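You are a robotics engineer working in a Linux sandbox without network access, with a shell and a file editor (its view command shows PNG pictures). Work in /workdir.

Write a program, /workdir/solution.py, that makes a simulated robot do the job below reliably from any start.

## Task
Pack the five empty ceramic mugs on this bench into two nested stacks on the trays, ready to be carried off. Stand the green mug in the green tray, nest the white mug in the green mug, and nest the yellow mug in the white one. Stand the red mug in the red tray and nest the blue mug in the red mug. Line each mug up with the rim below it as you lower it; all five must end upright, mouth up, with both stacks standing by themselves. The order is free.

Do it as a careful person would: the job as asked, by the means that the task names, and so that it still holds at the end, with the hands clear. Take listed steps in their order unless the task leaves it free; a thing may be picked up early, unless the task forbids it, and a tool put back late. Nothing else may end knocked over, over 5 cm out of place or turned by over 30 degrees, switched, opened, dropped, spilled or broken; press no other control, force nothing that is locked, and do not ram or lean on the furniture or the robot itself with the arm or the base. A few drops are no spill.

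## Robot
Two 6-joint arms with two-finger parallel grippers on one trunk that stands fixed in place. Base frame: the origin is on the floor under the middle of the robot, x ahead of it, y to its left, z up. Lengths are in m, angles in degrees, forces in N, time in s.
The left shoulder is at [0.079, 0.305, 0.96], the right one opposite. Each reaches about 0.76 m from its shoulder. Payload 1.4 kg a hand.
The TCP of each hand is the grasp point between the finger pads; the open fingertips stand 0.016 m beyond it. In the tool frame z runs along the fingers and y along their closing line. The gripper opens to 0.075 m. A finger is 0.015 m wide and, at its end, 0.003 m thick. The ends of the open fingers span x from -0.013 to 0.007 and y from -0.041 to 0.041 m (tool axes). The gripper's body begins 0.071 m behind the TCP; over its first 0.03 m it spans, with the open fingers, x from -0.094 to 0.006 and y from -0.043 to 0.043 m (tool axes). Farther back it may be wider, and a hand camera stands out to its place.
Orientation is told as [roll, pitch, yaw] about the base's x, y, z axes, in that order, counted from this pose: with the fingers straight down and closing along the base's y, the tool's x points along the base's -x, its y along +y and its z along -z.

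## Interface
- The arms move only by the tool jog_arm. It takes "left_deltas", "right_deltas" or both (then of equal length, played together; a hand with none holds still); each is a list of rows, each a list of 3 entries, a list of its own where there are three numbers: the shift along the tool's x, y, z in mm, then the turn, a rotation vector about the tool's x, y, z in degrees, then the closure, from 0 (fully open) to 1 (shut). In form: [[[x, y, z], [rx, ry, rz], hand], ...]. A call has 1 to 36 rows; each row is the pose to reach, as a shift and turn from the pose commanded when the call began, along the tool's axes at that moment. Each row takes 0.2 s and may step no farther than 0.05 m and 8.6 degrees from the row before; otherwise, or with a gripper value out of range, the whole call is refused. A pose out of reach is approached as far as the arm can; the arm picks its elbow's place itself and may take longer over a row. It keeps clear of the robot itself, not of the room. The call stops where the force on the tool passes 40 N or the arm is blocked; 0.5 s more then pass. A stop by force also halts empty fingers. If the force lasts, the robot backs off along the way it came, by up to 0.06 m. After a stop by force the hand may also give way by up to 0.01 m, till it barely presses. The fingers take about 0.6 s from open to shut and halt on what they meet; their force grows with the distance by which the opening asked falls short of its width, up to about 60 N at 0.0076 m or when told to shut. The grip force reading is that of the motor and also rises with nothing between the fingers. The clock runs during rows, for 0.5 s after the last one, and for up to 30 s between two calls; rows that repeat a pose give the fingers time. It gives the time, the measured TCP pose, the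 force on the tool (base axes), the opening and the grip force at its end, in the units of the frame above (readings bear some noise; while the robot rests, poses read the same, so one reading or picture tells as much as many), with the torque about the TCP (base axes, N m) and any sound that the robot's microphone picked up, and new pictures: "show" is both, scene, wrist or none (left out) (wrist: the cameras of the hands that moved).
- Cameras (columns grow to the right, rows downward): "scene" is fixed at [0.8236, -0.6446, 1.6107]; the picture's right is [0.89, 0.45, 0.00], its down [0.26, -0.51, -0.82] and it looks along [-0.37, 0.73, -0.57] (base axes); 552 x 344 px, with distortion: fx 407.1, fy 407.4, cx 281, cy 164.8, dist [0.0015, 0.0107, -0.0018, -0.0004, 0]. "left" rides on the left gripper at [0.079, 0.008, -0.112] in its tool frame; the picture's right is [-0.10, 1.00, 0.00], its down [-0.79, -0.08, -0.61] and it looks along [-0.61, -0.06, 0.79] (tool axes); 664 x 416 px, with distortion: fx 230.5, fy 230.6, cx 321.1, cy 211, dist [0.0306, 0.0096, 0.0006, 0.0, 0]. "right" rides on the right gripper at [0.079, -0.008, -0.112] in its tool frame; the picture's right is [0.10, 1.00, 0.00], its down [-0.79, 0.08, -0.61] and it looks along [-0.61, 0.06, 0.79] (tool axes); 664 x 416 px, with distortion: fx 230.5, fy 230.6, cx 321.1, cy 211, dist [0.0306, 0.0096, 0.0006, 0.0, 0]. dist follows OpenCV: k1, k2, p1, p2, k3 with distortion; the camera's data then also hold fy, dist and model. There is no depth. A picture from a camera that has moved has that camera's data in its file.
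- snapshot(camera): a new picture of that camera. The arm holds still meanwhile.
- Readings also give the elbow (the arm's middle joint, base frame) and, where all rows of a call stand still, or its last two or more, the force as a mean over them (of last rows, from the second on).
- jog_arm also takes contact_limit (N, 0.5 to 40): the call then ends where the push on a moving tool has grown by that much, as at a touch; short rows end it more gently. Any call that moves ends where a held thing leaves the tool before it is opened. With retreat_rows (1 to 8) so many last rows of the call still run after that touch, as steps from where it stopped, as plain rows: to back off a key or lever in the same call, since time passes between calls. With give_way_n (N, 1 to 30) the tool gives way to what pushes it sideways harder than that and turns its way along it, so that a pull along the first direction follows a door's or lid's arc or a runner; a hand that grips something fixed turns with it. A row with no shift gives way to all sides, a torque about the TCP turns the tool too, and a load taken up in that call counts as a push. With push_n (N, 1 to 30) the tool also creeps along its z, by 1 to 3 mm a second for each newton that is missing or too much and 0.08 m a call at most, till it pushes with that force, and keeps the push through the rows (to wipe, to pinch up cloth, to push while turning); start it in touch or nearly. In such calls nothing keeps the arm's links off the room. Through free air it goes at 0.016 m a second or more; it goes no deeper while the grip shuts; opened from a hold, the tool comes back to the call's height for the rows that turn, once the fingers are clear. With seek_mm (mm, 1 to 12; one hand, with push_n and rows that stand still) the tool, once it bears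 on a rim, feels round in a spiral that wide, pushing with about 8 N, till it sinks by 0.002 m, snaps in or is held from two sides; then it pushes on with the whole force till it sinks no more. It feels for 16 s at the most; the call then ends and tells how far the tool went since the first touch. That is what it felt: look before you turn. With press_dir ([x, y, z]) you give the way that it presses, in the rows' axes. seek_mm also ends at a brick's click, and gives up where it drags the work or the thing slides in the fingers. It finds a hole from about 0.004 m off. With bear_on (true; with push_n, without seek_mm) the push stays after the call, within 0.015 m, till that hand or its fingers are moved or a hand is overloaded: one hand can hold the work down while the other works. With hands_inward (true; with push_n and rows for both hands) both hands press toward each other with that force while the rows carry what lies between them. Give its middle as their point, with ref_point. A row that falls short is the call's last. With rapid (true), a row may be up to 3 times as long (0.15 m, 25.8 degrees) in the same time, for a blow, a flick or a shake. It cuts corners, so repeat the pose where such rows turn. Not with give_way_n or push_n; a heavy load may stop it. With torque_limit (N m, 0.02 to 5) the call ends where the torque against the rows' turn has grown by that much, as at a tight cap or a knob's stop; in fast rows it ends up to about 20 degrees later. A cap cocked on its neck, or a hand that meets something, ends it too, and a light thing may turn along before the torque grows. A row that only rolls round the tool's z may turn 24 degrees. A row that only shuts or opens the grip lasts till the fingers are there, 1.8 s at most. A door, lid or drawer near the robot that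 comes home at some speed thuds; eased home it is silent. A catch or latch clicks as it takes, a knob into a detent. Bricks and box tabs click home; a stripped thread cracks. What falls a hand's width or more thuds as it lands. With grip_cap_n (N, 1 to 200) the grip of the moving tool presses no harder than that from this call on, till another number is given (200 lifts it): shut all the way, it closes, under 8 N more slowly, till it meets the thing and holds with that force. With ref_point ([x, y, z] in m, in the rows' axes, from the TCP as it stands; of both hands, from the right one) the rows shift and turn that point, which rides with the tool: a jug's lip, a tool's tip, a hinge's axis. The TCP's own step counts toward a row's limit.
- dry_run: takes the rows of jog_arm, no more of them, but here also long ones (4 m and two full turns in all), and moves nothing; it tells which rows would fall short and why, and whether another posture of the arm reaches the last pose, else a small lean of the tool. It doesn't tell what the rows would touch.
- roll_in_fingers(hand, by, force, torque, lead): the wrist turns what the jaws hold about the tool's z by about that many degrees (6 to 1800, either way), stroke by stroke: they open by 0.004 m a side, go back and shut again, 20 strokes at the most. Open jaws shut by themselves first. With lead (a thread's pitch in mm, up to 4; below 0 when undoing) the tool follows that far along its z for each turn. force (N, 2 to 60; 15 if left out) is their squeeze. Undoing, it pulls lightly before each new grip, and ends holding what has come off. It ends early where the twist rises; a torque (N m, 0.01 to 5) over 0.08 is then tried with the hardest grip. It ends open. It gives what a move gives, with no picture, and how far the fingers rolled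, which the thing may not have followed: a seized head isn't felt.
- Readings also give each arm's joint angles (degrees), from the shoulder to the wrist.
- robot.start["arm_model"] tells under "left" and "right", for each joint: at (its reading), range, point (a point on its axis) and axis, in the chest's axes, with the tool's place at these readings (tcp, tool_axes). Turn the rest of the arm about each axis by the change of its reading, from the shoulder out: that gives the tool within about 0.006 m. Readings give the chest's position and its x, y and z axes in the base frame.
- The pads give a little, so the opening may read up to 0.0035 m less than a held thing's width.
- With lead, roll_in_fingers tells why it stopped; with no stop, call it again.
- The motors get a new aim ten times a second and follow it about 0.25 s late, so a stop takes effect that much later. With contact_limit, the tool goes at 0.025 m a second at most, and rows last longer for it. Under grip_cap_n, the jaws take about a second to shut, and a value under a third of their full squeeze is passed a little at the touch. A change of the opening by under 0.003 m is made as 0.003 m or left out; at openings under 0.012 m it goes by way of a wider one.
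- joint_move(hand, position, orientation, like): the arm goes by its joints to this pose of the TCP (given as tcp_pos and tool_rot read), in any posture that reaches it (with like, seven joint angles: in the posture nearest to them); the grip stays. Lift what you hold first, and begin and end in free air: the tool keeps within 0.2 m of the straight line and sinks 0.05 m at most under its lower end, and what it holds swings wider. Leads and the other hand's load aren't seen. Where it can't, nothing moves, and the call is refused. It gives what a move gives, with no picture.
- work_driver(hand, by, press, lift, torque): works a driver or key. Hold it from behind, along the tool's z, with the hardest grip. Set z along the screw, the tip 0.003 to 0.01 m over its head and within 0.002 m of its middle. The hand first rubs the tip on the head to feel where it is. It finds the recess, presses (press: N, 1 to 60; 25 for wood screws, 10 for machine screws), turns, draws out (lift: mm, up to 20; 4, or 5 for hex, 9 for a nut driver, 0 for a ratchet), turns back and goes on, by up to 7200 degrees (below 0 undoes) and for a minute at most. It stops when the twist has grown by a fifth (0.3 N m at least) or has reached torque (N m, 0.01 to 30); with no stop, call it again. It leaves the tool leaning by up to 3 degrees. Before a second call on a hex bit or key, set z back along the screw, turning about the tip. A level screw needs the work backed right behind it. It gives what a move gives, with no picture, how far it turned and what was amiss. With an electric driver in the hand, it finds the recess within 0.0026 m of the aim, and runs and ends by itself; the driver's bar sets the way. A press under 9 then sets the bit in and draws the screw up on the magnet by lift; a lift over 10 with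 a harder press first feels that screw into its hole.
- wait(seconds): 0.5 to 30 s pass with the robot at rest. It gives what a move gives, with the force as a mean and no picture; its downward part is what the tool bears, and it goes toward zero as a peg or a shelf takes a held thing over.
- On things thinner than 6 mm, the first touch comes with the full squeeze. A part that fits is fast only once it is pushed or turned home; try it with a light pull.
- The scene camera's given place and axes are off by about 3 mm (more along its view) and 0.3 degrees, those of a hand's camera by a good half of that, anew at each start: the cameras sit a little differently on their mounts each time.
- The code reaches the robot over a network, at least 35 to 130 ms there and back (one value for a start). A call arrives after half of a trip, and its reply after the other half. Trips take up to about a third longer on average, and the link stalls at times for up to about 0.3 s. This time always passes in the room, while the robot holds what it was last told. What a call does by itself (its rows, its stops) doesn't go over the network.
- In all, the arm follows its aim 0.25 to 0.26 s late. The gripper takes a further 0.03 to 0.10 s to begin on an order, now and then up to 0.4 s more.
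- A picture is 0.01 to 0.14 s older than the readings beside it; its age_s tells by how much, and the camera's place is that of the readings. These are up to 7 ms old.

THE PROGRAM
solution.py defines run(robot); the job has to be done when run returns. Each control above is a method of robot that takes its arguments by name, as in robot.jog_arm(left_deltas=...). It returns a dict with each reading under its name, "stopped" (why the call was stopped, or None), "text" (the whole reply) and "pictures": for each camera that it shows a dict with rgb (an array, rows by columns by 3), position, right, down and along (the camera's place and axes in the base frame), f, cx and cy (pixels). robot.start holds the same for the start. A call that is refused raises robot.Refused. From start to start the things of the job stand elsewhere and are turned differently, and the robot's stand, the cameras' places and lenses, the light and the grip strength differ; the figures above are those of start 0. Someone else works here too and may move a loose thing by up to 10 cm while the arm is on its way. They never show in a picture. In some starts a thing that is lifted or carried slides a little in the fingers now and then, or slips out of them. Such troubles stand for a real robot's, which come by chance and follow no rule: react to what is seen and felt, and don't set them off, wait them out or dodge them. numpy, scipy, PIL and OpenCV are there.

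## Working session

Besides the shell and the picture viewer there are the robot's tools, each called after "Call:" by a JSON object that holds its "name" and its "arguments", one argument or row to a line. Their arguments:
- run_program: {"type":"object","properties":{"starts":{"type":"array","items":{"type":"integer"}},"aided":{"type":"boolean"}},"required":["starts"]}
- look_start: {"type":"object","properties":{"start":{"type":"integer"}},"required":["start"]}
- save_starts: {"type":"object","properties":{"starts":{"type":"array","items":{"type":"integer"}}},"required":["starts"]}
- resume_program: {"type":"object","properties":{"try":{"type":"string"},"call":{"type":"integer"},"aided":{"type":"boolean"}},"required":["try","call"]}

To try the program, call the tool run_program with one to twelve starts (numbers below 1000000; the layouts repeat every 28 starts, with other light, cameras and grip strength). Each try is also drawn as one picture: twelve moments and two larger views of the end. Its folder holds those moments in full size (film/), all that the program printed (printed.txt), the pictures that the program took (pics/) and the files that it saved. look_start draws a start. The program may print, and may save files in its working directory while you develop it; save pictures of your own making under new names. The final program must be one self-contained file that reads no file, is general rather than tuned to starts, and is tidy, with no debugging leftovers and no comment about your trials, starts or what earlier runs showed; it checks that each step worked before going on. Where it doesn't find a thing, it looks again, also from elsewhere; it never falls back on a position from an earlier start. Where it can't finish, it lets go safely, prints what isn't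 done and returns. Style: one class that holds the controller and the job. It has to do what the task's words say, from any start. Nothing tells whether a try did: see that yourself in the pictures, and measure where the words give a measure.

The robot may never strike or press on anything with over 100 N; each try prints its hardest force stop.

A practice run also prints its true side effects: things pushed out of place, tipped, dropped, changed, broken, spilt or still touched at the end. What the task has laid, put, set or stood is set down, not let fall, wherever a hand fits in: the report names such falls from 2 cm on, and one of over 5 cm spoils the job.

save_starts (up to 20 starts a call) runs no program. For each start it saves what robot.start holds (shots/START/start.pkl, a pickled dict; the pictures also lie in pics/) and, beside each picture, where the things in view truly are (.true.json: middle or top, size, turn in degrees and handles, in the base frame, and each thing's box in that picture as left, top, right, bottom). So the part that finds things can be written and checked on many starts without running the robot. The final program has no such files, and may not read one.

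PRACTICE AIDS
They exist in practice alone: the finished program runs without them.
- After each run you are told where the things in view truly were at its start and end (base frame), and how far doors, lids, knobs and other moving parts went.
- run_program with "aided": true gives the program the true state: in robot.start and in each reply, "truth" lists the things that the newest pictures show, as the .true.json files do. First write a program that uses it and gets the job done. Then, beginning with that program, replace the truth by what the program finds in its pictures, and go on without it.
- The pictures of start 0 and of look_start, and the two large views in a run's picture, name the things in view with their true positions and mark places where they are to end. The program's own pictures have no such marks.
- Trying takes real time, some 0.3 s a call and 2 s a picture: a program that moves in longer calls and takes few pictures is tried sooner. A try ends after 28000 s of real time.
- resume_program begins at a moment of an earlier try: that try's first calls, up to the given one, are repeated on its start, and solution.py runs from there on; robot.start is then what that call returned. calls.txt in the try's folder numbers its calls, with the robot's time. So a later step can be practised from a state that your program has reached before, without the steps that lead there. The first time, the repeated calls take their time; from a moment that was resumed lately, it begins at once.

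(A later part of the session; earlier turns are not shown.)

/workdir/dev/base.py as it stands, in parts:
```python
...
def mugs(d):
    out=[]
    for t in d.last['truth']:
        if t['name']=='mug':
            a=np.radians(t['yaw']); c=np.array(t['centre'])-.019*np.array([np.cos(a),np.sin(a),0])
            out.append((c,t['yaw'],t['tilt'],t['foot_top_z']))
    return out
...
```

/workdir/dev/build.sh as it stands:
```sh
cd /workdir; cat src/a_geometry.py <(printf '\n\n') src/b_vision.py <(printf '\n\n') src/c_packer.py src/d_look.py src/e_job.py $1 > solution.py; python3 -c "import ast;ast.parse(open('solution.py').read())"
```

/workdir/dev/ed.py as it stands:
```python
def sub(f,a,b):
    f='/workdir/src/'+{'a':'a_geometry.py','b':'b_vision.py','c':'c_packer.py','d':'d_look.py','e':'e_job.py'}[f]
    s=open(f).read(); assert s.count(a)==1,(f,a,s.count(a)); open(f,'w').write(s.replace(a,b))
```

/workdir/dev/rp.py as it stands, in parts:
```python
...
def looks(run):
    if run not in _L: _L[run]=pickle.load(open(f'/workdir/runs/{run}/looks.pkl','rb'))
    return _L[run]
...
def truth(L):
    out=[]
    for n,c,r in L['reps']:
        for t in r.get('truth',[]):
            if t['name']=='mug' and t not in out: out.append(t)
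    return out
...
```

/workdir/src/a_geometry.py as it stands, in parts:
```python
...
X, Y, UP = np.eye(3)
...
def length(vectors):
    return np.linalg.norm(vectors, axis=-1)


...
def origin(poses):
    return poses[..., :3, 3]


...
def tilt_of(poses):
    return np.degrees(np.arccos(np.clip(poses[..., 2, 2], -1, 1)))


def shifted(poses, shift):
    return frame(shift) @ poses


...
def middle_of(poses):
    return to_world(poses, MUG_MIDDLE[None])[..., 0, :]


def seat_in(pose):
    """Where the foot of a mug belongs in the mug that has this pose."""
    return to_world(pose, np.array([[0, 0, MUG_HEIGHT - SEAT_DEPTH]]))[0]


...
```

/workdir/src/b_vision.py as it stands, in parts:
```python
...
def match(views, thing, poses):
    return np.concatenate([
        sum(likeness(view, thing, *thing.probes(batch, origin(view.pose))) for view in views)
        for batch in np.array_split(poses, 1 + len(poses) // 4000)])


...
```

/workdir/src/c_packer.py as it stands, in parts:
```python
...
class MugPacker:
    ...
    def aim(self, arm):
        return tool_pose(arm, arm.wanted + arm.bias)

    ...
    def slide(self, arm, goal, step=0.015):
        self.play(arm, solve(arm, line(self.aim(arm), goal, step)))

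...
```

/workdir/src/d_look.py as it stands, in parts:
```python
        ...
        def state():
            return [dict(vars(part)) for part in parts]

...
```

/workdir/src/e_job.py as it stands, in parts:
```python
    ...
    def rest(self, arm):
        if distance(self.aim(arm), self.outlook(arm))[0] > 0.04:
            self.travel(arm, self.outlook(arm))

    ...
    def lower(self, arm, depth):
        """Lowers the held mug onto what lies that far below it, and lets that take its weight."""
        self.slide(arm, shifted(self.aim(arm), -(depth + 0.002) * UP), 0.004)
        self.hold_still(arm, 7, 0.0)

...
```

```bash
cd /workdir && python3 - <<'E'
import sys; sys.path.insert(0,'dev')
from ed import sub
sub('e','''        """Lowers the held mug onto what lies that far below it, and lets that take its weight."""
        self.slide(arm, shifted(self.aim(arm), -(depth + 0.002) * UP), 0.004)
''','''        """Lowers the held mug that far, then stops bearing it, so that it comes to rest."""
        self.slide(arm, shifted(self.aim(arm), -depth * UP), 0.004)
''')
sub('e','- origin(goal)[2] + 0.002)','- origin(goal)[2] + 0.004)')
sub('e','''                self.lower(arm, (origin(mug.pose) - seat_in(mug.below.pose))[2])
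''','''                # Its weight does the last bit, since pressing on the handle would tip it.
                self.lower(arm, (origin(mug.pose) - seat_in(mug.below.pose))[2] - 0.001)
''')
sub('e','.min(-1) < 0).argmax()])','.min(-1) < 0).argmax()] + 0.002)')
E
awk 'length>100{print FILENAME": "FNR}' src/*; bash dev/build.sh dev/hook_log.py; cp -r src old/src_043
```

```text
(no output)
```

Call:
{"name": "run_program", "arguments": {
  "starts": [152,153,154,155,156,157,158,159,160,161,162,163],
  "aided": true
}}

```text
start 152: the program ran to its end; ended at 762 s after 351 calls; force stops 0; side effects: none; picture: runs/043_start152/film.png
truly, at the start (base frame, m): mug middle [0.535, 0.228, 0.927], turned 90.0 degrees; passed tray top [0.695, 0.23, 0.883], turned 0.0 degrees; mug middle [0.621, 0.516, 0.927], turned -96.0 degrees; mug middle [0.57, 0.076, 0.927], turned 175.0 degrees; mug middle [0.603, -0.101, 0.927], turned 64.0 degrees; repair tray top [0.777, 0.004, 0.883], turned 82.0 degrees; mug middle [0.534, -0.34, 0.927], turned -80.0 degrees; passed tray middle [0.695, 0.23, 0.895], turned 0.0 degrees; record bench beige drawer middle [0.655, 0.505, 0.757], slid to 0.0 (shut 0.0, open 0.34); record cleaner pump button middle [0.782, 0.425, 1.014], slid to -0.0 (shut 0.0, open 0.003); record bench black drawer middle [0.655, -0.075, 0.757], slid to 0.0 (shut 0.0, open 0.34)
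truly, at the end (base frame, m): mug middle [0.681, 0.231, 0.931], turned 176.0 degrees; passed tray top [0.695, 0.23, 0.883], turned 0.0 degrees; mug middle [0.681, 0.232, 1.023], turned 174.0 degrees; mug middle [0.681, 0.233, 1.114], turned 174.0 degrees; mug middle [0.754, -0.047, 0.931], turned -153.0 degrees; repair tray top [0.777, 0.004, 0.883], turned 82.0 degrees; mug middle [0.753, -0.045, 1.023], turned -159.0 degrees; passed tray middle [0.695, 0.23, 0.895], turned 0.0 degrees
truly, parts that move: record bench beige drawer slides from 0 (shut) to 340 (open) mm: 0 at the start, 0 to 0 on the way, 0 at the end; record cleaner pump button slides from 0 (shut) to 3 (open) mm: -0 at the start, -0 to -0 on the way, -0 at the end; record bench black drawer slides from 0 (shut) to 340 (open) mm: 0 at the start, 0 to 0 on the way, 0 at the end; velvet lips slides from 0 (shut) to 5 (open) mm: -0 at the start, -0 to -0 on the way, -0 at the end; record cleaner vacuum switch turns from 0 (shut) to 50 (open) degrees: -0 at the start, -0 to -0 on the way, -0 at the end; suction wand turns from 0 (shut) to 85 (open) degrees: 0 at the start, 0 to 0 on the way, 0 at the end; record cleaner motor switch turns from 0 (shut) to 50 (open) degrees: -0 at the start, -0 to -0 on the way, -0 at the end; record cleaner platter turns from 0 (shut) to 360 (open) degrees: 0 at the start, 0 to 0 on the way, 0 at the end
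Setback with the blue mug: it has not stayed upright in its place
Both stacks stand.

start 153: the program ran to its end; ended at 622 s after 281 calls; force stops 0; side effects: none; picture: runs/043_start153/film.png
truly, at the start (base frame, m): mug middle [0.385, 0.299, 0.927], turned 76.0 degrees; passed tray top [0.672, 0.092, 0.883], turned -172.0 degrees; mug middle [0.581, 0.369, 0.927], turned 151.0 degrees; mug middle [0.47, 0.05, 0.927], turned 3.0 degrees; mug middle [0.382, -0.21, 0.927], turned -77.0 degrees; repair tray top [0.6, -0.108, 0.883], turned 0.0 degrees; mug middle [0.681, -0.29, 0.927], turned 45.0 degrees; record bench beige drawer middle [0.505, 0.555, 0.757], slid to 0.0 (shut 0.0, open 0.34); repair tray middle [0.6, -0.108, 0.895], turned 0.0 degrees; record bench black drawer middle [0.505, -0.025, 0.757], slid to 0.0 (shut 0.0, open 0.34)
truly, at the end (base frame, m): mug middle [0.657, 0.091, 0.931], turned 161.0 degrees; passed tray top [0.672, 0.092, 0.883], turned -172.0 degrees; mug middle [0.657, 0.091, 1.023], turned 161.0 degrees; mug middle [0.656, 0.093, 1.114], turned 161.0 degrees; mug middle [0.588, -0.114, 0.931], turned -157.0 degrees; repair tray top [0.6, -0.108, 0.883], turned 0.0 degrees; mug middle [0.588, -0.113, 1.023], turned -162.0 degrees; record cleaner pump button middle [0.632, 0.475, 1.014], slid to -0.0 (shut 0.0, open 0.003); record cleaner vacuum switch middle [0.622, 0.535, 1.022], turned to -0.0 degrees (shut 0.0, open 50.0); repair tray middle [0.6, -0.108, 0.895], turned 0.0 degrees; velvet lips middle [0.711, 0.475, 1.034], slid to -0.0 (shut 0.0, open 0.005); suction wand middle [0.75, 0.476, 1.043], turned to 0.0 degrees (shut 0.0, open 85.0); passed tray middle [0.672, 0.092,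 0.895], turned -172.0 degrees
truly, parts that move: record bench beige drawer slides from 0 (shut) to 340 (open) mm: 0 at the start, 0 to 0 on the way, 0 at the end; record bench black drawer slides from 0 (shut) to 340 (open) mm: 0 at the start, 0 to 0 on the way, 0 at the end; velvet lips slides from 0 (shut) to 5 (open) mm: -0 at the start, -0 to -0 on the way, -0 at the end; suction wand turns from 0 (shut) to 85 (open) degrees: 0 at the start, 0 to 0 on the way, 0 at the end; record cleaner pump button slides from 0 (shut) to 3 (open) mm: -0 at the start, -0 to -0 on the way, -0 at the end; record cleaner vacuum switch turns from 0 (shut) to 50 (open) degrees: -0 at the start, -0 to -0 on the way, -0 at the end; record cleaner platter turns from 0 (shut) to 360 (open) degrees: 0 at the start, 0 to 0 on the way, 0 at the end
Both stacks stand.

start 154: the program ran to its end; ended at 974 s after 371 calls; force stops 0; side effects: none; picture: runs/043_start154/film.png
truly, at the start (base frame, m): mug middle [0.434, 0.108, 0.927], turned 118.0 degrees; passed tray top [0.715, 0.044, 0.883], turned 19.0 degrees; mug middle [0.553, 0.367, 0.927], turned -173.0 degrees; mug middle [0.499, -0.083, 0.927], turned -18.0 degrees; mug middle [0.444, -0.251, 0.927], turned -100.0 degrees; repair tray top [0.714, -0.227, 0.883], turned -5.0 degrees; mug middle [0.528, -0.406, 0.927], turned -75.0 degrees; record bench beige drawer middle [0.555, 0.305, 0.757], slid to 0.0 (shut 0.0, open 0.34); record bench black drawer middle [0.555, -0.275, 0.757], slid to 0.0 (shut 0.0, open 0.34); velvet brush middle [0.507, 0.605, 0.896], turned -90.0 degrees; record cleaner pump button middle [0.682, 0.225, 1.014], slid to -0.0 (shut 0.0, open 0.003); repair tray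 middle [0.714, -0.227, 0.895], turned -5.0 degrees
truly, at the end (base frame, m): mug middle [0.686, 0.049, 0.931], turned 172.0 degrees; passed tray top [0.715, 0.044, 0.883], turned 19.0 degrees; mug middle [0.687, 0.052, 1.023], turned 161.0 degrees; mug middle [0.686, 0.053, 1.114], turned 157.0 degrees; mug middle [0.7, -0.23, 0.931], turned -170.0 degrees; repair tray top [0.714, -0.227, 0.883], turned -5.0 degrees; mug middle [0.699, -0.229, 1.023], turned -172.0 degrees; record cleaner vacuum switch middle [0.672, 0.285, 1.022], turned to -0.0 degrees (shut 0.0, open 50.0); record cleaner pump button middle [0.682, 0.225, 1.014], slid to -0.0 (shut 0.0, open 0.003); velvet brush middle [0.507, 0.605, 0.896], turned -90.0 degrees; record bench black drawer middle [0.555, -0.275, 0.757], slid to 0.0 (shut 0.0, open 0.34); record cleaner motor switch middle [0.672, 0.555, 1.022], turned to -0.0 degrees (shut 0.0, open 50.0); record bench beige drawer middle [0.555, 0.305, 0.757], slid to 0.0 (shut 0.0, open 0.34); velvet lips middle [0.761, 0.225, 1.034], slid to -0.0 (shut 0.0, open 0.005); repair tray middle [0.714, -0.227, 0.895], turned -5.0 degrees
truly, parts that move: record bench beige drawer slides from 0 (shut) to 340 (open) mm: 0 at the start, 0 to 0 on the way, 0 at the end; record bench black drawer slides from 0 (shut) to 340 (open) mm: 0 at the start, 0 to 0 on the way, 0 at the end; record cleaner pump button slides from 0 (shut) to 3 (open) mm: -0 at the start, -0 to -0 on the way, -0 at the end; record cleaner vacuum switch turns from 0 (shut) to 50 (open) degrees: -0 at the start, -0 to -0 on the way, -0 at the end; record cleaner motor switch turns from 0 (shut) to 50 (open) degrees: -0 at the start, -0 to -0 on the way, -0 at the end; velvet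 lips slides from 0 (shut) to 5 (open) mm: -0 at the start, -0 to -0 on the way, -0 at the end; suction wand turns from 0 (shut) to 85 (open) degrees: 0 at the start, 0 to 0 on the way, 0 at the end; record cleaner platter turns from 0 (shut) to 360 (open) degrees: 0 at the start, 0 to 0 on the way, 0 at the end
Setback with the yellow mug: it has slipped out of the fingers
Both stacks stand.

start 155: the program ran to its end; ended at 726 s after 330 calls; force stops 0; side effects: none; picture: runs/043_start155/film.png
truly, at the start (base frame, m): mug middle [0.471, 0.306, 0.927], turned 98.0 degrees; passed tray top [0.702, 0.288, 0.883], turned -93.0 degrees; mug middle [0.517, 0.527, 0.927], turned 47.0 degrees; mug middle [0.423, 0.169, 0.927], turned 12.0 degrees; mug middle [0.44, -0.049, 0.927], turned -49.0 degrees; repair tray top [0.627, -0.026, 0.883], turned -92.0 degrees; mug middle [0.458, -0.219, 0.927], turned 1.0 degrees; record bench black drawer middle [0.505, 0.075, 0.757], slid to 0.0 (shut 0.0, open 0.34); passed tray middle [0.702, 0.288, 0.895], turned -93.0 degrees; repair tray middle [0.627, -0.026, 0.895], turned -92.0 degrees; record bench beige drawer middle [0.505, 0.655, 0.757], slid to 0.0 (shut 0.0, open 0.34); record cleaner pump button middle [0.632, 0.575, 1.014], slid to -0.0 (shut 0.0, open 0.003)
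truly, at the end (base frame, m): mug middle [0.691, 0.277, 0.931], turned -145.0 degrees; passed tray top [0.702, 0.288, 0.883], turned -93.0 degrees; mug middle [0.688, 0.287, 1.023], turned -179.0 degrees; mug middle [0.689, 0.289, 1.114], turned 180.0 degrees; mug middle [0.625, -0.035, 0.931], turned -155.0 degrees; repair tray top [0.627, -0.026, 0.883], turned -92.0 degrees; mug middle [0.625, -0.035, 1.023], turned -154.0 degrees; record cleaner pump button middle [0.632, 0.575, 1.014], slid to -0.0 (shut 0.0, open 0.003); passed tray middle [0.702, 0.288, 0.895], turned -93.0 degrees; record cleaner vacuum switch middle [0.622, 0.635, 1.022], turned to -0.0 degrees (shut 0.0, open 50.0)
truly, parts that move: record bench black drawer slides from 0 (shut) to 340 (open) mm: 0 at the start, 0 to 0 on the way, 0 at the end; record bench beige drawer slides from 0 (shut) to 340 (open) mm: 0 at the start, 0 to 0 on the way, 0 at the end; record cleaner pump button slides from 0 (shut) to 3 (open) mm: -0 at the start, -0 to -0 on the way, -0 at the end; record cleaner vacuum switch turns from 0 (shut) to 50 (open) degrees: -0 at the start, -0 to -0 on the way, -0 at the end; velvet lips slides from 0 (shut) to 5 (open) mm: -0 at the start, -0 to -0 on the way, -0 at the end; suction wand turns from 0 (shut) to 85 (open) degrees: 0 at the start, 0 to 0 on the way, 0 at the end; record cleaner platter turns from 0 (shut) to 360 (open) degrees: 0 at the start, 0 to 0 on the way, 0 at the end; record cleaner motor switch turns from 0 (shut) to 50 (open) degrees: -0 at the start, -0 to -0 on the way, -0 at the end
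Both stacks stand.

start 156: the program ran to its end; ended at 654 s after 283 calls; force stops 0; side effects: none; picture: runs/043_start156/film.png
truly, at the start (base frame, m): mug middle [0.383, 0.188, 0.927], turned -105.0 degrees; passed tray top [0.678, 0.144, 0.883], turned 65.0 degrees; mug middle [0.483, 0.357, 0.927], turned -92.0 degrees; mug middle [0.468, 0.028, 0.927], turned -93.0 degrees; mug middle [0.428, -0.167, 0.927], turned -92.0 degrees; repair tray top [0.662, -0.099, 0.883], turned 5.0 degrees; mug middle [0.636, -0.364, 0.927], turned 155.0 degrees; record bench beige drawer middle [0.505, 0.455, 0.757], slid to 0.0 (shut 0.0, open 0.34); record bench black drawer middle [0.505, -0.125, 0.757], slid to 0.0 (shut 0.0, open 0.34); record cleaner vacuum switch middle [0.622, 0.435, 1.022], turned to -0.0 degrees (shut 0.0, open 50.0); record cleaner pump button middle [0.632, 0.375, 1.014], slid to -0.0 (shut 0.0, open 0.003); repair tray middle [0.662, -0.099, 0.895], turned 5.0 degrees; passed tray middle [0.678, 0.144, 0.895], turned 65.0 degrees
truly, at the end (base frame, m): mug middle [0.669, 0.144, 0.931], turned -177.0 degrees; passed tray top [0.678, 0.144, 0.883], turned 65.0 degrees; mug middle [0.669, 0.149, 1.023], turned 167.0 degrees; mug middle [0.668, 0.148, 1.114], turned 166.0 degrees; mug middle [0.649, -0.104, 0.931], turned -160.0 degrees; repair tray top [0.662, -0.099, 0.883], turned 5.0 degrees; mug middle [0.648, -0.103, 1.023], turned -161.0 degrees; record cleaner pump button middle [0.632, 0.375, 1.014], slid to -0.0 (shut 0.0, open 0.003); record cleaner vacuum switch middle [0.622, 0.435, 1.022], turned to -0.0 degrees (shut 0.0, open 50.0); velvet lips middle [0.711, 0.375, 1.034], slid to -0.0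 (shut 0.0, open 0.005); suction wand middle [0.75, 0.376, 1.043], turned to 0.0 degrees (shut 0.0, open 85.0); passed tray middle [0.678, 0.144, 0.895], turned 65.0 degrees; repair tray middle [0.662, -0.099, 0.895], turned 5.0 degrees
truly, parts that move: record bench beige drawer slides from 0 (shut) to 340 (open) mm: 0 at the start, 0 to 0 on the way, 0 at the end; record bench black drawer slides from 0 (shut) to 340 (open) mm: 0 at the start, 0 to 0 on the way, 0 at the end; record cleaner vacuum switch turns from 0 (shut) to 50 (open) degrees: -0 at the start, -0 to -0 on the way, -0 at the end; record cleaner pump button slides from 0 (shut) to 3 (open) mm: -0 at the start, -0 to -0 on the way, -0 at the end; suction wand turns from 0 (shut) to 85 (open) degrees: 0 at the start, 0 to 0 on the way, 0 at the end; velvet lips slides from 0 (shut) to 5 (open) mm: -0 at the start, -0 to -0 on the way, -0 at the end; record cleaner platter turns from 0 (shut) to 360 (open) degrees: 0 at the start, 0 to 0 on the way, 0 at the end; record cleaner motor switch turns from 0 (shut) to 50 (open) degrees: -0 at the start, -0 to -0 on the way, -0 at the end
Both stacks stand.

start 157: the program ran to its end; ended at 926 s after 328 calls; force stops 0; side effects: none; picture: runs/043_start157/film.png
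truly, at the start (base frame, m): mug middle [0.476, 0.334, 0.927], turned 87.0 degrees; passed tray top [0.709, 0.366, 0.883], turned 161.0 degrees; mug middle [0.482, 0.49, 0.927], turned 157.0 degrees; mug middle [0.47, 0.146, 0.927], turned -111.0 degrees; mug middle [0.463, -0.019, 0.927], turned -78.0 degrees; repair tray top [0.731, 0.073, 0.883], turned -76.0 degrees; mug middle [0.595, -0.264, 0.927], turned 174.0 degrees; record bench beige drawer middle [0.555, 0.605, 0.757], slid to 0.0 (shut 0.0, open 0.34); velvet brush middle [0.507, 0.905, 0.896], turned -90.0 degrees; record bench black drawer middle [0.555, 0.025, 0.757], slid to 0.0 (shut 0.0, open 0.34)
truly, at the end (base frame, m): mug middle [0.683, 0.36, 0.931], turned -171.0 degrees; passed tray top [0.709, 0.366, 0.883], turned 161.0 degrees; mug middle [0.682, 0.361, 1.022], turned -174.0 degrees; mug middle [0.679, 0.362, 1.115], turned -175.0 degrees; mug middle [0.707, 0.053, 0.931], turned -145.0 degrees; repair tray top [0.731, 0.073, 0.883], turned -76.0 degrees; mug middle [0.706, 0.056, 1.024], turned -155.0 degrees; record cleaner pump button middle [0.682, 0.525, 1.014], slid to -0.0 (shut 0.0, open 0.003); passed tray middle [0.709, 0.366, 0.895], turned 161.0 degrees; record cleaner vacuum switch middle [0.672, 0.585, 1.022], turned to -0.0 degrees (shut 0.0, open 50.0)
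truly, parts that move: record bench beige drawer slides from 0 (shut) to 340 (open) mm: 0 at the start, 0 to 0 on the way, 0 at the end; record bench black drawer slides from 0 (shut) to 340 (open) mm: 0 at the start, 0 to 0 on the way, 0 at the end; record cleaner pump button slides from 0 (shut) to 3 (open) mm: -0 at the start, -0 to -0 on the way, -0 at the end; record cleaner vacuum switch turns from 0 (shut) to 50 (open) degrees: -0 at the start, -0 to -0 on the way, -0 at the end; velvet lips slides from 0 (shut) to 5 (open) mm: -0 at the start, -0 to -0 on the way, -0 at the end; suction wand turns from 0 (shut) to 85 (open) degrees: 0 at the start, 0 to 0 on the way, 0 at the end; record cleaner platter turns from 0 (shut) to 360 (open) degrees: 0 at the start, 0 to 0 on the way, 0 at the end; record cleaner motor switch turns from 0 (shut) to 50 (open) degrees: -0 at the start, -0 to -0 on the way, -0 at the end
Both stacks stand.

start 158: the program ran to its end; ended at 620 s after 267 calls; force stops 0; side effects: none; picture: runs/043_start158/film.png
truly, at the start (base frame, m): mug middle [0.435, 0.128, 0.927], turned 90.0 degrees; passed tray top [0.595, 0.13, 0.883], turned 0.0 degrees; mug middle [0.524, 0.297, 0.927], turned 134.0 degrees; mug middle [0.44, -0.04, 0.927], turned 161.0 degrees; mug middle [0.471, -0.208, 0.927], turned -62.0 degrees; repair tray top [0.674, -0.163, 0.883], turned -16.0 degrees; mug middle [0.512, -0.36, 0.927], turned -63.0 degrees; record bench beige drawer middle [0.555, 0.405, 0.757], slid to 0.0 (shut 0.0, open 0.34); record bench black drawer middle [0.555, -0.175, 0.757], slid to 0.0 (shut 0.0, open 0.34); passed tray middle [0.595, 0.13, 0.895], turned 0.0 degrees; repair tray middle [0.674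, -0.163, 0.895], turned -16.0 degrees; record cleaner pump button middle [0.682, 0.325, 1.014], slid to -0.0 (shut 0.0, open 0.003)
truly, at the end (base frame, m): mug middle [0.582, 0.13, 0.931], turned 163.0 degrees; passed tray top [0.595, 0.13, 0.883], turned 0.0 degrees; mug middle [0.582, 0.13, 1.023], turned 163.0 degrees; mug middle [0.58, 0.13, 1.114], turned 163.0 degrees; mug middle [0.662, -0.169, 0.931], turned -164.0 degrees; repair tray top [0.674, -0.163, 0.883], turned -16.0 degrees; mug middle [0.662, -0.168, 1.023], turned -167.0 degrees; record cleaner vacuum switch middle [0.672, 0.385, 1.022], turned to -0.0 degrees (shut 0.0, open 50.0); record cleaner pump button middle [0.682, 0.325, 1.014], slid to -0.0 (shut 0.0, open 0.003); passed tray middle [0.595, 0.13, 0.895], turned 0.0 degrees; velvet lips middle [0.761, 0.325, 1.034], slid to -0.0 (shut 0.0, open 0.005); repair tray middle [0.674, -0.163, 0.895], turned -16.0 degrees; record bench beige drawer middle [0.555, 0.405, 0.757], slid to 0.0 (shut 0.0, open 0.34); record bench black drawer middle [0.555, -0.175, 0.757], slid to 0.0 (shut 0.0, open 0.34)
truly, parts that move: record bench beige drawer slides from 0 (shut) to 340 (open) mm: 0 at the start, 0 to 0 on the way, 0 at the end; record bench black drawer slides from 0 (shut) to 340 (open) mm: 0 at the start, 0 to 0 on the way, 0 at the end; record cleaner pump button slides from 0 (shut) to 3 (open) mm: -0 at the start, -0 to -0 on the way, -0 at the end; velvet lips slides from 0 (shut) to 5 (open) mm: -0 at the start, -0 to -0 on the way, -0 at the end; record cleaner vacuum switch turns from 0 (shut) to 50 (open) degrees: -0 at the start, -0 to -0 on the way, -0 at the end; suction wand turns from 0 (shut) to 85 (open) degrees: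 0 at the start, 0 to 0 on the way, 0 at the end; record cleaner platter turns from 0 (shut) to 360 (open) degrees: 0 at the start, 0 to 0 on the way, 0 at the end
Both stacks stand.

start 159: the program ran to its end; ended at 739 s after 278 calls; force stops 0; side effects: none; picture: runs/043_start159/film.png
truly, at the start (base frame, m): mug middle [0.449, 0.2, 0.927], turned -87.0 degrees; passed tray top [0.667, 0.201, 0.883], turned 133.0 degrees; mug middle [0.455, 0.475, 0.927], turned -157.0 degrees; mug middle [0.442, 0.056, 0.927], turned -142.0 degrees; mug middle [0.452, -0.11, 0.927], turned 87.0 degrees; repair tray top [0.65, -0.062, 0.883], turned 166.0 degrees; mug middle [0.628, -0.255, 0.927], turned -137.0 degrees; passed tray middle [0.667, 0.201, 0.895], turned 133.0 degrees; record bench black drawer middle [0.555, 0.025, 0.757], slid to 0.0 (shut 0.0, open 0.34); record bench beige drawer middle [0.555, 0.605, 0.757], slid to 0.0 (shut 0.0, open 0.34); repair tray middle [0.65, -0.062, 0.895], turned 166.0 degrees
truly, at the end (base frame, m): mug middle [0.657, 0.202, 0.931], turned 170.0 degrees; passed tray top [0.667, 0.201, 0.883], turned 133.0 degrees; mug middle [0.656, 0.202, 1.022], turned 171.0 degrees; mug middle [0.654, 0.203, 1.114], turned 171.0 degrees; mug middle [0.64, -0.067, 0.931], turned -157.0 degrees; repair tray top [0.65, -0.062, 0.883], turned 166.0 degrees; mug middle [0.64, -0.067, 1.023], turned -158.0 degrees; passed tray middle [0.667, 0.201, 0.895], turned 133.0 degrees; record cleaner pump button middle [0.682, 0.525, 1.014], slid to -0.0 (shut 0.0, open 0.003); record cleaner vacuum switch middle [0.672, 0.585, 1.022], turned to -0.0 degrees (shut 0.0, open 50.0); repair tray middle [0.65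, -0.062, 0.895], turned 166.0 degrees
truly, parts that move: record bench black drawer slides from 0 (shut) to 340 (open) mm: 0 at the start, 0 to 0 on the way, 0 at the end; record bench beige drawer slides from 0 (shut) to 340 (open) mm: 0 at the start, 0 to 0 on the way, 0 at the end; record cleaner pump button slides from 0 (shut) to 3 (open) mm: -0 at the start, -0 to -0 on the way, -0 at the end; record cleaner vacuum switch turns from 0 (shut) to 50 (open) degrees: -0 at the start, -0 to -0 on the way, -0 at the end; velvet lips slides from 0 (shut) to 5 (open) mm: -0 at the start, -0 to -0 on the way, -0 at the end; suction wand turns from 0 (shut) to 85 (open) degrees: 0 at the start, 0 to 0 on the way, 0 at the end
Both stacks stand.

start 160: the program ran to its end; ended at 649 s after 287 calls; force stops 0; side effects: none; picture: runs/043_start160/film.png
truly, at the start (base frame, m): mug middle [0.44, 0.075, 0.927], turned 170.0 degrees; passed tray top [0.64, 0.047, 0.883], turned -6.0 degrees; mug middle [0.495, 0.318, 0.927], turned 126.0 degrees; mug middle [0.474, -0.105, 0.927], turned 0.0 degrees; mug middle [0.426, -0.268, 0.927], turned -90.0 degrees; repair tray top [0.72, -0.24, 0.883], turned -160.0 degrees; mug middle [0.545, -0.435, 0.927], turned 72.0 degrees; record bench beige drawer middle [0.555, 0.305, 0.757], slid to 0.0 (shut 0.0, open 0.34); record bench black drawer middle [0.555, -0.275, 0.757], slid to 0.0 (shut 0.0, open 0.34); velvet brush middle [0.507, 0.605, 0.896], turned -90.0 degrees; record cleaner pump button middle [0.682, 0.225, 1.014], slid to -0.0 (shut 0.0, open 0.003); passed tray middle [0.64, 0.047, 0.895], turned -6.0 degrees; repair tray middle [0.72, -0.24, 0.895], turned -160.0 degrees
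truly, at the end (base frame, m): mug middle [0.619, 0.04, 0.931], turned 158.0 degrees; passed tray top [0.64, 0.047, 0.883], turned -6.0 degrees; mug middle [0.619, 0.041, 1.023], turned 156.0 degrees; mug middle [0.62, 0.043, 1.114], turned 155.0 degrees; mug middle [0.705, -0.241, 0.931], turned -174.0 degrees; repair tray top [0.72, -0.24, 0.883], turned -160.0 degrees; mug middle [0.705, -0.241, 1.023], turned -174.0 degrees; record cleaner vacuum switch middle [0.672, 0.285, 1.022], turned to -0.0 degrees (shut 0.0, open 50.0); record cleaner pump button middle [0.682, 0.225, 1.014], slid to -0.0 (shut 0.0, open 0.003); velvet brush middle [0.507, 0.605, 0.896], turned -90.0 degrees; record bench beige drawer middle [0.555, 0.305, 0.757], slid to 0.0 (shut 0.0, open 0.34); record bench black drawer middle [0.555, -0.275, 0.757], slid to 0.0 (shut 0.0, open 0.34); velvet lips middle [0.761, 0.225, 1.034], slid to -0.0 (shut 0.0, open 0.005); record cleaner motor switch middle [0.672, 0.555, 1.022], turned to -0.0 degrees (shut 0.0, open 50.0); repair tray middle [0.72, -0.24, 0.895], turned -160.0 degrees; passed tray middle [0.64, 0.047, 0.895], turned -6.0 degrees
truly, parts that move: record bench beige drawer slides from 0 (shut) to 340 (open) mm: 0 at the start, 0 to 0 on the way, 0 at the end; record bench black drawer slides from 0 (shut) to 340 (open) mm: 0 at the start, 0 to 0 on the way, 0 at the end; record cleaner pump button slides from 0 (shut) to 3 (open) mm: -0 at the start, -0 to -0 on the way, -0 at the end; velvet lips slides from 0 (shut) to 5 (open) mm: -0 at the start, -0 to -0 on the way, -0 at the end; record cleaner vacuum switch turns from 0 (shut) to 50 (open) degrees: -0 at the start, -0 to -0 on the way, -0 at the end; record cleaner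 motor switch turns from 0 (shut) to 50 (open) degrees: -0 at the start, -0 to -0 on the way, -0 at the end; suction wand turns from 0 (shut) to 85 (open) degrees: 0 at the start, 0 to 0 on the way, 0 at the end; record cleaner platter turns from 0 (shut) to 360 (open) degrees: 0 at the start, 0 to 0 on the way, 0 at the end
Both stacks stand.

start 161: the program ran to its end; ended at 1054 s after 381 calls; force stops 0; side effects: none; picture: runs/043_start161/film.png
truly, at the start (base frame, m): mug middle [0.45, 0.12, 0.927], turned -94.0 degrees; passed tray top [0.613, 0.201, 0.884], turned 94.0 degrees; mug middle [0.526, 0.439, 0.927], turned 122.0 degrees; mug middle [0.478, 0.001, 0.927], turned 0.0 degrees; mug middle [0.403, -0.168, 0.927], turned -109.0 degrees; repair tray top [0.705, -0.118, 0.883], turned -98.0 degrees; mug middle [0.543, -0.35, 0.927], turned 19.0 degrees; record bench beige drawer middle [0.505, 0.455, 0.757], slid to 0.0 (shut 0.0, open 0.34); record bench black drawer middle [0.505, -0.125, 0.757], slid to 0.0 (shut 0.0, open 0.34); passed tray middle [0.613, 0.201, 0.896], turned 94.0 degrees; record cleaner pump button middle [0.632, 0.375, 1.014], slid to -0.0 (shut 0.0, open 0.003); repair tray middle [0.705, -0.118, 0.895], turned -98.0 degrees
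truly, at the end (base frame, m): mug middle [0.603, 0.212, 0.933], turned 140.0 degrees; passed tray top [0.613, 0.201, 0.884], turned 94.0 degrees; mug middle [0.598, 0.203, 1.023], turned 169.0 degrees; mug middle [0.593, 0.202, 1.115], turned 165.0 degrees; mug middle [0.698, -0.126, 0.931], turned -139.0 degrees; repair tray top [0.705, -0.118, 0.883], turned -98.0 degrees; mug middle [0.695, -0.12, 1.023], turned -161.0 degrees; record cleaner pump button middle [0.632, 0.375, 1.014], slid to -0.0 (shut 0.0, open 0.003); record cleaner vacuum switch middle [0.622, 0.435, 1.022], turned to -0.0 degrees (shut 0.0, open 50.0); passed tray middle [0.613, 0.201, 0.896], turned 94.0 degrees; velvet lips middle [0.711, 0.375, 1.034], slid to -0.0 (shut 0.0, open 0.005); suction wand middle [0.75, 0.376, 1.043], turned to 0.0 degrees (shut 0.0, open 85.0)
truly, parts that move: record bench beige drawer slides from 0 (shut) to 340 (open) mm: 0 at the start, 0 to 0 on the way, 0 at the end; record bench black drawer slides from 0 (shut) to 340 (open) mm: 0 at the start, 0 to 0 on the way, 0 at the end; record cleaner pump button slides from 0 (shut) to 3 (open) mm: -0 at the start, -0 to -0 on the way, -0 at the end; suction wand turns from 0 (shut) to 85 (open) degrees: 0 at the start, 0 to 0 on the way, 0 at the end; record cleaner vacuum switch turns from 0 (shut) to 50 (open) degrees: -0 at the start, -0 to -0 on the way, -0 at the end; velvet lips slides from 0 (shut) to 5 (open) mm: -0 at the start, -0 to -0 on the way, -0 at the end; record cleaner platter turns from 0 (shut) to 360 (open) degrees: 0 at the start, 0 to 0 on the way, 0 at the end; record cleaner motor switch turns from 0 (shut) to 50 (open) degrees: -0 at the start, -0 to -0 on the way, -0 at the end
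Both stacks stand.

start 162: the program ran to its end; ended at 890 s after 311 calls; force stops 0; side effects: none; picture: runs/043_start162/film.png
truly, at the start (base frame, m): mug middle [0.483, 0.307, 0.927], turned -111.0 degrees; passed tray top [0.722, 0.223, 0.883], turned 173.0 degrees; mug middle [0.453, 0.577, 0.927], turned 151.0 degrees; mug middle [0.528, 0.156, 0.927], turned 0.0 degrees; mug middle [0.462, -0.012, 0.927], turned 117.0 degrees; repair tray top [0.633, -0.016, 0.883], turned 87.0 degrees; mug middle [0.685, -0.263, 0.927], turned -30.0 degrees; record bench beige drawer middle [0.555, 0.505, 0.757], slid to 0.0 (shut 0.0, open 0.34); record bench black drawer middle [0.555, -0.075, 0.757], slid to 0.0 (shut 0.0, open 0.34); passed tray middle [0.722, 0.223, 0.895], turned 173.0 degrees; repair tray middle [0.633, -0.016, 0.895], turned 87.0 degrees
truly, at the end (base frame, m): mug middle [0.69, 0.23, 0.931], turned 174.0 degrees; passed tray top [0.722, 0.223, 0.883], turned 173.0 degrees; mug middle [0.69, 0.23, 1.023], turned 175.0 degrees; mug middle [0.69, 0.229, 1.115], turned 174.0 degrees; mug middle [0.624, -0.031, 0.931], turned -134.0 degrees; repair tray top [0.633, -0.016, 0.883], turned 87.0 degrees; mug middle [0.621, -0.025, 1.024], turned -153.0 degrees; record cleaner pump button middle [0.682, 0.425, 1.014], slid to -0.0 (shut 0.0, open 0.003); record cleaner vacuum switch middle [0.672, 0.485, 1.022], turned to -0.0 degrees (shut 0.0, open 50.0); velvet lips middle [0.761, 0.425, 1.034], slid to -0.0 (shut 0.0, open 0.005)
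truly, parts that move: record bench beige drawer slides from 0 (shut) to 340 (open) mm: 0 at the start, 0 to 0 on the way, 0 at the end; record bench black drawer slides from 0 (shut) to 340 (open) mm: 0 at the start, 0 to 0 on the way, 0 at the end; record cleaner pump button slides from 0 (shut) to 3 (open) mm: -0 at the start, -0 to -0 on the way, -0 at the end; record cleaner vacuum switch turns from 0 (shut) to 50 (open) degrees: -0 at the start, -0 to -0 on the way, -0 at the end; velvet lips slides from 0 (shut) to 5 (open) mm: -0 at the start, -0 to -0 on the way, -0 at the end; suction wand turns from 0 (shut) to 85 (open) degrees: 0 at the start, 0 to 0 on the way, 0 at the end; record cleaner platter turns from 0 (shut) to 360 (open) degrees: 0 at the start, 0 to 0 on the way, 0 at the end; record cleaner motor switch turns from 0 (shut) to 50 (open) degrees: -0 at the start, -0 to -0 on the way, -0 at the end
Setback with the red mug: it has slipped out of the fingers
Both stacks stand.

start 163: the program ran to its end; ended at 682 s after 301 calls; force stops 0; side effects: none; picture: runs/043_start163/film.png
truly, at the start (base frame, m): mug middle [0.476, 0.104, 0.927], turned -34.0 degrees; passed tray top [0.71, 0.034, 0.883], turned 74.0 degrees; mug middle [0.466, 0.223, 0.927], turned -2.0 degrees; mug middle [0.464, -0.064, 0.927], turned -96.0 degrees; mug middle [0.508, -0.229, 0.927], turned 166.0 degrees; repair tray top [0.732, -0.228, 0.883], turned 4.0 degrees; mug middle [0.509, -0.373, 0.927], turned 9.0 degrees; record bench beige drawer middle [0.555, 0.505, 0.757], slid to 0.0 (shut 0.0, open 0.34); record bench black drawer middle [0.555, -0.075, 0.757], slid to 0.0 (shut 0.0, open 0.34); record cleaner pump button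 middle [0.682, 0.425, 1.014], slid to -0.0 (shut 0.0, open 0.003); repair tray middle [0.732, -0.228, 0.895], turned 4.0 degrees
truly, at the end (base frame, m): mug middle [0.693, 0.042, 0.931], turned 165.0 degrees; passed tray top [0.71, 0.034, 0.883], turned 74.0 degrees; mug middle [0.694, 0.044, 1.023], turned 159.0 degrees; mug middle [0.695, 0.046, 1.114], turned 157.0 degrees; mug middle [0.72, -0.23, 0.931], turned -179.0 degrees; repair tray top [0.732, -0.228, 0.883], turned 4.0 degrees; mug middle [0.72, -0.231, 1.023], turned -174.0 degrees; record cleaner pump button middle [0.682, 0.425, 1.014], slid to -0.0 (shut 0.0, open 0.003); record cleaner vacuum switch middle [0.672, 0.485, 1.022], turned to -0.0 degrees (shut 0.0, open 50.0); velvet lips middle [0.761, 0.425, 1.034], slid to -0.0 (shut 0.0, open 0.005)
truly, parts that move: record bench beige drawer slides from 0 (shut) to 340 (open) mm: 0 at the start, 0 to 0 on the way, 0 at the end; record bench black drawer slides from 0 (shut) to 340 (open) mm: 0 at the start, 0 to 0 on the way, 0 at the end; record cleaner pump button slides from 0 (shut) to 3 (open) mm: -0 at the start, -0 to -0 on the way, -0 at the end; velvet lips slides from 0 (shut) to 5 (open) mm: -0 at the start, -0 to -0 on the way, -0 at the end; record cleaner vacuum switch turns from 0 (shut) to 50 (open) degrees: -0 at the start, -0 to -0 on the way, -0 at the end; suction wand turns from 0 (shut) to 85 (open) degrees: 0 at the start, 0 to 0 on the way, 0 at the end
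Both stacks stand.
```

```bash
cd /workdir; for d in runs/043_start*; do echo "$d $(grep -c ' pick ' $d/log.txt) picks $(grep -c ' lower' $d/log.txt) lowers; $(grep '^end' $d/log.txt); $(grep '!' $d/log.txt | tr -s ' ' | tr '\n' ';')"; done; cat dev/seated.py; python3 dev/seated.py 043 | cut -c1-200 | tail -50
```

```text
runs/043_start152 10 picks 10 lowers; end 351 None 2366s cpu 296s;  ! advance it has not stayed upright in its place;
runs/043_start153 9 picks 9 lowers; end 281 None 1814s cpu 252s; 
runs/043_start154 8 picks 8 lowers; end 371 None 2542s cpu 456s;  ! advance it has slipped out of the fingers;
runs/043_start155 10 picks 10 lowers; end 330 None 1977s cpu 285s; 
runs/043_start156 8 picks 8 lowers; end 283 None 1865s cpu 267s; 
runs/043_start157 8 picks 9 lowers; end 328 None 2610s cpu 461s; 
runs/043_start158 7 picks 7 lowers; end 267 None 1761s cpu 256s; 
runs/043_start159 8 picks 8 lowers; end 278 None 2131s cpu 361s; 
runs/043_start160 8 picks 8 lowers; end 287 None 1848s cpu 247s; 
runs/043_start161 9 picks 10 lowers; end 381 None 2928s cpu 532s; 
runs/043_start162 9 picks 8 lowers; end 311 None 2539s cpu 472s;  ! advance it has slipped out of the fingers;
runs/043_start163 9 picks 9 lowers; end 301 None 1932s cpu 263s; 
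import sys,re; sys.path.insert(0,'/workdir/dev')
from bench import *
for run in sorted(os.listdir('runs')):
    if not re.match(sys.argv[1],run) or not os.path.exists(f'runs/{run}/looks.pkl'): continue
    Ls=looks(run); TT=true_track(run)
    for k,L in enumerate(Ls[:-1]):
        if len(L['args'])<3: continue
        B,_=state(run,k,'after')
        for n,a in B.arms.items():
            if a.held and a.held.level and a.load==0:
                m=a.held; C,_=state(run,k+1,'after'); ok=not C.arms[n].held; R=turn(UP,yaw_of(m.pose)); T=TT[k]; U=TT[k+1]
                d=1000*(origin(m.pose)-seat_in(m.below.pose))@R
                tr=1000*(true_mid(T[m.colour])-true_mid(T[m.below.colour])-0.0916*UP)@R if m.colour in T and m.below.colour in T else None
                up=m.pose[:3,2]@R
                if not ok or length(d[:2])>1.8 or U.get(m.colour,{}).get('tilt',0)>1 or '-a' in sys.argv: print(run[4:],k,m.colour[0],'ok ' if ok else 'REJ',d,'lean',np.degrees(up[:2]),'true',tr,T.get(m.colour,{}).get('tilt',0),'then',U.get(m.colour,{}).get('tilt',0) if ok else '')
start152 28 b ok  [2.2 1.6 0.6] lean [-0.5 -0.4] true [2.1 1.6 3.4] 2 then 6
start152 56 w ok  [1.1 1.1 0.4] lean [-1.1 -0.9] true [ 1.1 -0.2 -0.6] 2 then 2
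start153 46 w ok  [ 0.6  0.8 -0.8] lean [-0.1 -0.9] true [ 0.3 -0.9  0.4] 2 then 2
start154 39 w REJ [2.  1.6 3.5] lean [ 0.3 -0. ] true [ 1.9  1.8 -0.5] 3 then 
start154 46 w ok  [ 1.6  0.3 -0.5] lean [-0.  -0.2] true [0.6 0.8 0.4] 1 then 2
start157 24 b ok  [ 2.3 -0.3 -0.5] lean [-0.8 -0.2] true [-0.3 -0.1 -3.4] 3 then 3
start157 45 w REJ [ 0.1 -0.3  1. ] lean [0.2 0.4] true [-0.1 -0.   0.4] 1 then 
start161 55 w ok  [ 2.1  0.3 -1.6] lean [-1.1 -0. ] true [1.8 0.5 0.4] 2 then 3
start161 70 y REJ [-1.7  1.   0.6] lean [ 0.5 -0.2] true [-0.5  2.  -0.6] 1 then 
start162 42 y ok  [-0.2  1.5  1.1] lean [-0.8 -0.4] true [-0.1  1.3  0.4] 2 then 2
start162 64 b ok  [ 2.3  0.4 -0.2] lean [-2.   0.2] true [ 0.3  1.  -3.4] 3 then 3
```

```bash
cd /workdir && grep -n -B22 -A8 "not stayed" runs/043_start152/log.txt | cut -c1-170; echo; sed -n '/advance green/,$p' runs/043_start161/log.txt | cut -c1-170 | tail -62
```

```text
30- 77   lower 
31- 79   let_go 
32- 83   look#16 1s blue~3mm/3°
33- 83 advance blue
34- 86  look#17 2s
35- 90  look#18 3s
36- 90  pick right handle pitch 75 at [ 53.  -31.8] yaw 174 to [76.7 -3.7] yaw -160
37- 94   look#19 3s blue~11mm/2° held w13.3 tilt1.9 z10 e89/118 pitch75
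38- 94  nest 
39- 98   look#20 1s blue~290mm/18° held w13.3 tilt0.5 z115 e91/126 pitch74
40-101   look#21 1s blue~19mm/1° held w13.3 tilt1.0 z133 e84/121 pitch74
41-104   look#22 1s blue~93mm/8° held w13.3 tilt2.0 z124 e88/123 pitch77 blue-seat [-7.  -4.6 29.2] t2.0
42-104   watch 
43-108   look#23 4s held w13.3 tilt4.0 z123 e148/185 pitch79 blue-seat [-9.7 -5.6 28.2] t4.0
44-115   look#24 4s blue~13mm/4° held w13.3 tilt0.3 z120 e133/176 pitch79 blue-seat [-0.3  3.1 24.6] t0.3
45-121   look#25 3s blue~16mm/1° held w13.3 tilt0.2 z105 e125/181 pitch79 blue-seat [ 1.2 -0.1  9.5] t0.2
46-125   look#26 3s held w13.3 tilt0.1 z106 e130/180 pitch80 blue-seat [-0.9  0.9 11.1] t0.1
47-130   look#27 1s held w13.3 tilt0.4 z104 e129/181 pitch80 blue-seat [-1.6 -1.3  9.2] t0.4
48-130   lower 
49-135   look#28 3s blue~9mm/0° held w13.3 tilt0.6 z96 e109/153 pitch80 blue-seat [-1.6 -2.3  0.6] t0.6
50-135   let_go 
51-140   look#29 4s blue-seat [-0.9 -2.1 -1.3] t4.8
52:     ! advance it has not stayed upright in its place
53-140 empty_hand 
54-140 empty_hand 
55-145 review#30 5s g155/228 w105/164 y156/244 r56/151P b161/189 blue-seat [-1.  -2.2 -1.3] t4.7
56-145 advance green
57-148  look#31 3s blue-seat [-1.2 -2.5 -0.9] t4.7
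58-154  look#32 5s blue-seat [-1.3 -2.4 -0.9] t4.6
59-154  pick left rim pitch 35 at [53.2 21.4] yaw 93 to [53.9 39.9] yaw 177
60-158   look#33 1s green~29mm/1° held w6.3 tilt1.2 z29 e86/131 pitch36 blue-seat [-1.3 -2.3 -0.8] t4.5

199   let_go 
203   look#41 3s
203 advance white
206  look#42 3s
210  look#43 3s
210  pick left handle pitch 55 at [49.2 40.8] yaw -163 to [61.7 20.6] yaw 170
214   look#44 4s white~11mm/9° held w14.0 tilt9.1 z4 e102/132 pitch65
214  nest 
217   look#45 5s white~82mm/8° held w14.0 tilt9.7 z65 e96/127 pitch66
220   look#46 6s white~76mm/8° held w14.0 tilt12.8 z112 e82/130 pitch72
223   look#47 6s white~21mm/2° held w14.0 tilt11.3 z133 e80/134 pitch71
226   look#48 5s white~127mm/15° red~4mm/0° held w14.0 tilt1.2 z129 e80/129 pitch73 white-seat [-3.2 -0.2 33.9] t1.2
226   watch 
230   look#49 7s held w14.0 tilt1.0 z128 e113/171 pitch72 white-seat [-2.3 -1.1 33.1] t1.0
237   look#50 7s white~14mm/1° held w14.0 tilt0.4 z114 e120/181 pitch72 white-seat [-0.7 -0.6 19.4] t0.4
242   look#51 7s white~14mm/1° held w14.0 tilt1.1 z100 e128/184 pitch72 white-seat [-0.9 -1.1  5.3] t1.1
248   look#52 6s white~5mm/3° held w14.0 tilt2.3 z102 e125/178 pitch74 white-seat [-5.5  1.5  7.1] t2.3
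252   look#53 9s white~4mm/1° held w14.0 tilt1.3 z102 e132/186 pitch75 white-seat [-2.3  0.   7. ] t1.3
257   look#54 9s held w14.0 tilt0.5 z103 e133/185 pitch75 white-seat [-1.4  1.3  7.7] t0.5
257   lower 
262   look#55 6s white~10mm/1° held w14.0 tilt1.1 z93 e96/143 pitch75 white-seat [-2.2  0.1 -1.6] t1.1
262   let_go 
267   look#56 7s white-seat [-0.8  1.  -1.9] t2.0
267 advance yellow
271  look#57 7s yellow~4mm/0°
276  look#58 3s
276  pick right rim pitch 35 at [45.7  0.6] yaw 0 to [42.1 -3.1] yaw 108
280   look#59 3s yellow~30mm/2° held w5.6 tilt1.8 z30 e86/106 pitch36
284  look#60 4s yellow~48mm/107° held w5.2 tilt2.1 z28 e58/78 pitch34
284  set_down 
288   lower 
290   let_go 
294   look#61 3s
294 advance yellow
298  look#62 4s yellow~2mm/6°
302  look#63 4s
302  pick left handle pitch 55 at [42.2 -3.1] yaw 114 to [61.8 20.3] yaw 170
306   look#64 7s yellow~9mm/3° held w13.6 tilt3.0 z7 e68/114 pitch56
306  nest 
310   look#65 4s yellow~289mm/43° held w13.6 tilt8.2 z202 e93/124 pitch64
313   look#66 5s yellow~92mm/15° held w13.6 tilt1.2 z209 e101/129 pitch64 yellow-seat [-0.2 -3.2 21.5] t1.2
313   watch 
317   look#67 6s held w13.6 tilt1.3 z208 e135/182 pitch64 yellow-seat [-0.5 -3.  21. ] t1.3
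323   look#68 10s yellow~6mm/2° held w13.6 tilt0.3 z210 e128/181 pitch64 yellow-seat [-0.3  2.3 23. ] t0.3
330   look#69 10s yellow~15mm/0° held w13.6 tilt0.2 z195 e131/179 pitch64 yellow-seat [-1.  -0.8  8.2] t0.2
330   lower 
335   look#70 6s yellow~8mm/1° held w13.6 tilt0.5 z188 e107/152 pitch64 yellow-seat [ 1.4 -1.3  0.6] t0.5
339   look#71 8s yellow~27mm/1° held w13.6 tilt0.3 z214 e135/178 pitch64 yellow-seat [ 2.2 -0.8 27.5] t0.3
342   look#72 6s yellow~5mm/5° held w13.6 tilt0.8 z210 e98/127 pitch64 yellow-seat [ 1.2 -2.4 22.9] t0.8
347   look#73 9s yellow~8mm/2° held w13.6 tilt0.5 z204 e137/191 pitch63 yellow-seat [-0.2  4.  17.6] t0.5
351   look#74 7s yellow~8mm/1° held w13.6 tilt0.3 z199 e135/183 pitch63 yellow-seat [-1.6 -1.2 12.3] t0.3
355   look#75 8s yellow~3mm/1° held w13.6 tilt0.5 z197 e130/185 pitch64 yellow-seat [-2.1  1.5 10.3] t0.5
362   look#76 8s yellow~3mm/1° held w13.6 tilt0.5 z194 e130/187 pitch64 yellow-seat [-0.7 -1.   8.4] t0.5
366   look#77 9s held w13.6 tilt0.3 z195 e134/185 pitch63 yellow-seat [-0.6  0.7  9. ] t0.3
366   lower 
371   look#78 9s yellow~8mm/1° held w13.6 tilt0.2 z187 e129/176 pitch64 yellow-seat [-1.3 -0.7  0.9] t0.2
371   let_go 
376   look#79 9s yellow-seat [-1.6 -0.5  1. ] t0.2
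376 empty_hand 
376 empty_hand 
381 review#80 6s g64/176P w85/140P y116/161P r49/170P b127/182P
end 381 None 2928s cpu 532s
```

```bash
cd /workdir && cat > dev/t3.py <<'E'
import sys,re; sys.path.insert(0,'/workdir/dev')
from bench import *
for pre in sys.argv[1:]:
  out=[]
  for run in sorted(os.listdir('runs')):
    if not re.match(pre,run) or not os.path.exists(f'runs/{run}/looks.pkl'): continue
    k=len(looks(run))-1; P,L=state(run,k,'after'); T=sorted([t for t in truth(L) if t['centre'][2]>1],key=lambda t:t['centre'][2])
    s=[]
    for c in('blue','white','yellow'):
        m=P.mugs[c]
        if m.pose is None or not T: continue
        t=min(T,key=lambda t:length(np.array(t['centre'])-middle_of(m.pose))); s.append(f"{t.get('tilt',0)}/{tilt_of(m.pose):.1f}"); out.append(t.get('tilt',0))
    print(run[-3:],*s,end=' | ')
  print('\n',pre,np.bincount(out))
E
python3 dev/t3.py 035 039 043
```

```text
131 1/0.8 1/1.5 2/1.1 | 132 2/0.9 3/4.3 1/0.7 | 133 0/0.8 1/0.8 1/1.3 | 134 1/0.4 1/1.7 2/0.4 | 135 0/0.8 0/2.2 3/2.0 | 136 0/1.1 1/0.4 1/0.1 | 137 1/0.7 1/2.4 1/0.4 | 138 0/1.4 1/2.8 0/1.3 | 139 1/0.9 3/3.6 1/0.5 | 
 035 [ 6 15  3  3]
140 0/0.9 1/2.9 1/1.3 | 141 0/0.4 1/1.1 1/0.9 | 142 1/1.8 1/1.2 1/0.5 | 143 1/0.5 2/3.3 0/1.6 | 144 1/1.0 1/0.8 1/0.4 | 145 0/1.0 3/3.1 1/0.8 | 146 4/3.6 1/0.9 2/1.4 | 147 1/1.5 2/3.0 1/0.2 | 148 2/3.1 3/1.4 2/0.9 | 149 2/1.3 2/3.9 1/0.6 | 150 1/1.3 1/1.8 0/0.8 | 151 1/0.9 1/1.9 1/1.7 | 
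 039 [ 5 21  7  2  1]
152 1/0.9 1/0.9 0/1.4 | 153 1/1.0 2/2.0 0/1.2 | 154 1/1.4 1/1.0 1/0.6 | 155 0/0.8 1/0.4 1/1.8 | 156 1/1.1 1/1.6 0/0.8 | 157 3/2.6 2/3.2 1/0.3 | 158 1/0.3 1/2.0 0/0.9 | 159 1/1.3 1/2.0 1/1.6 | 160 1/0.7 1/1.5 1/0.2 | 161 1/1.3 4/4.0 1/0.3 | 162 3/2.6 1/2.2 2/1.2 | 163 1/0.6 1/1.4 1/0.8 | 
 043 [ 5 25  3  2  1]
```

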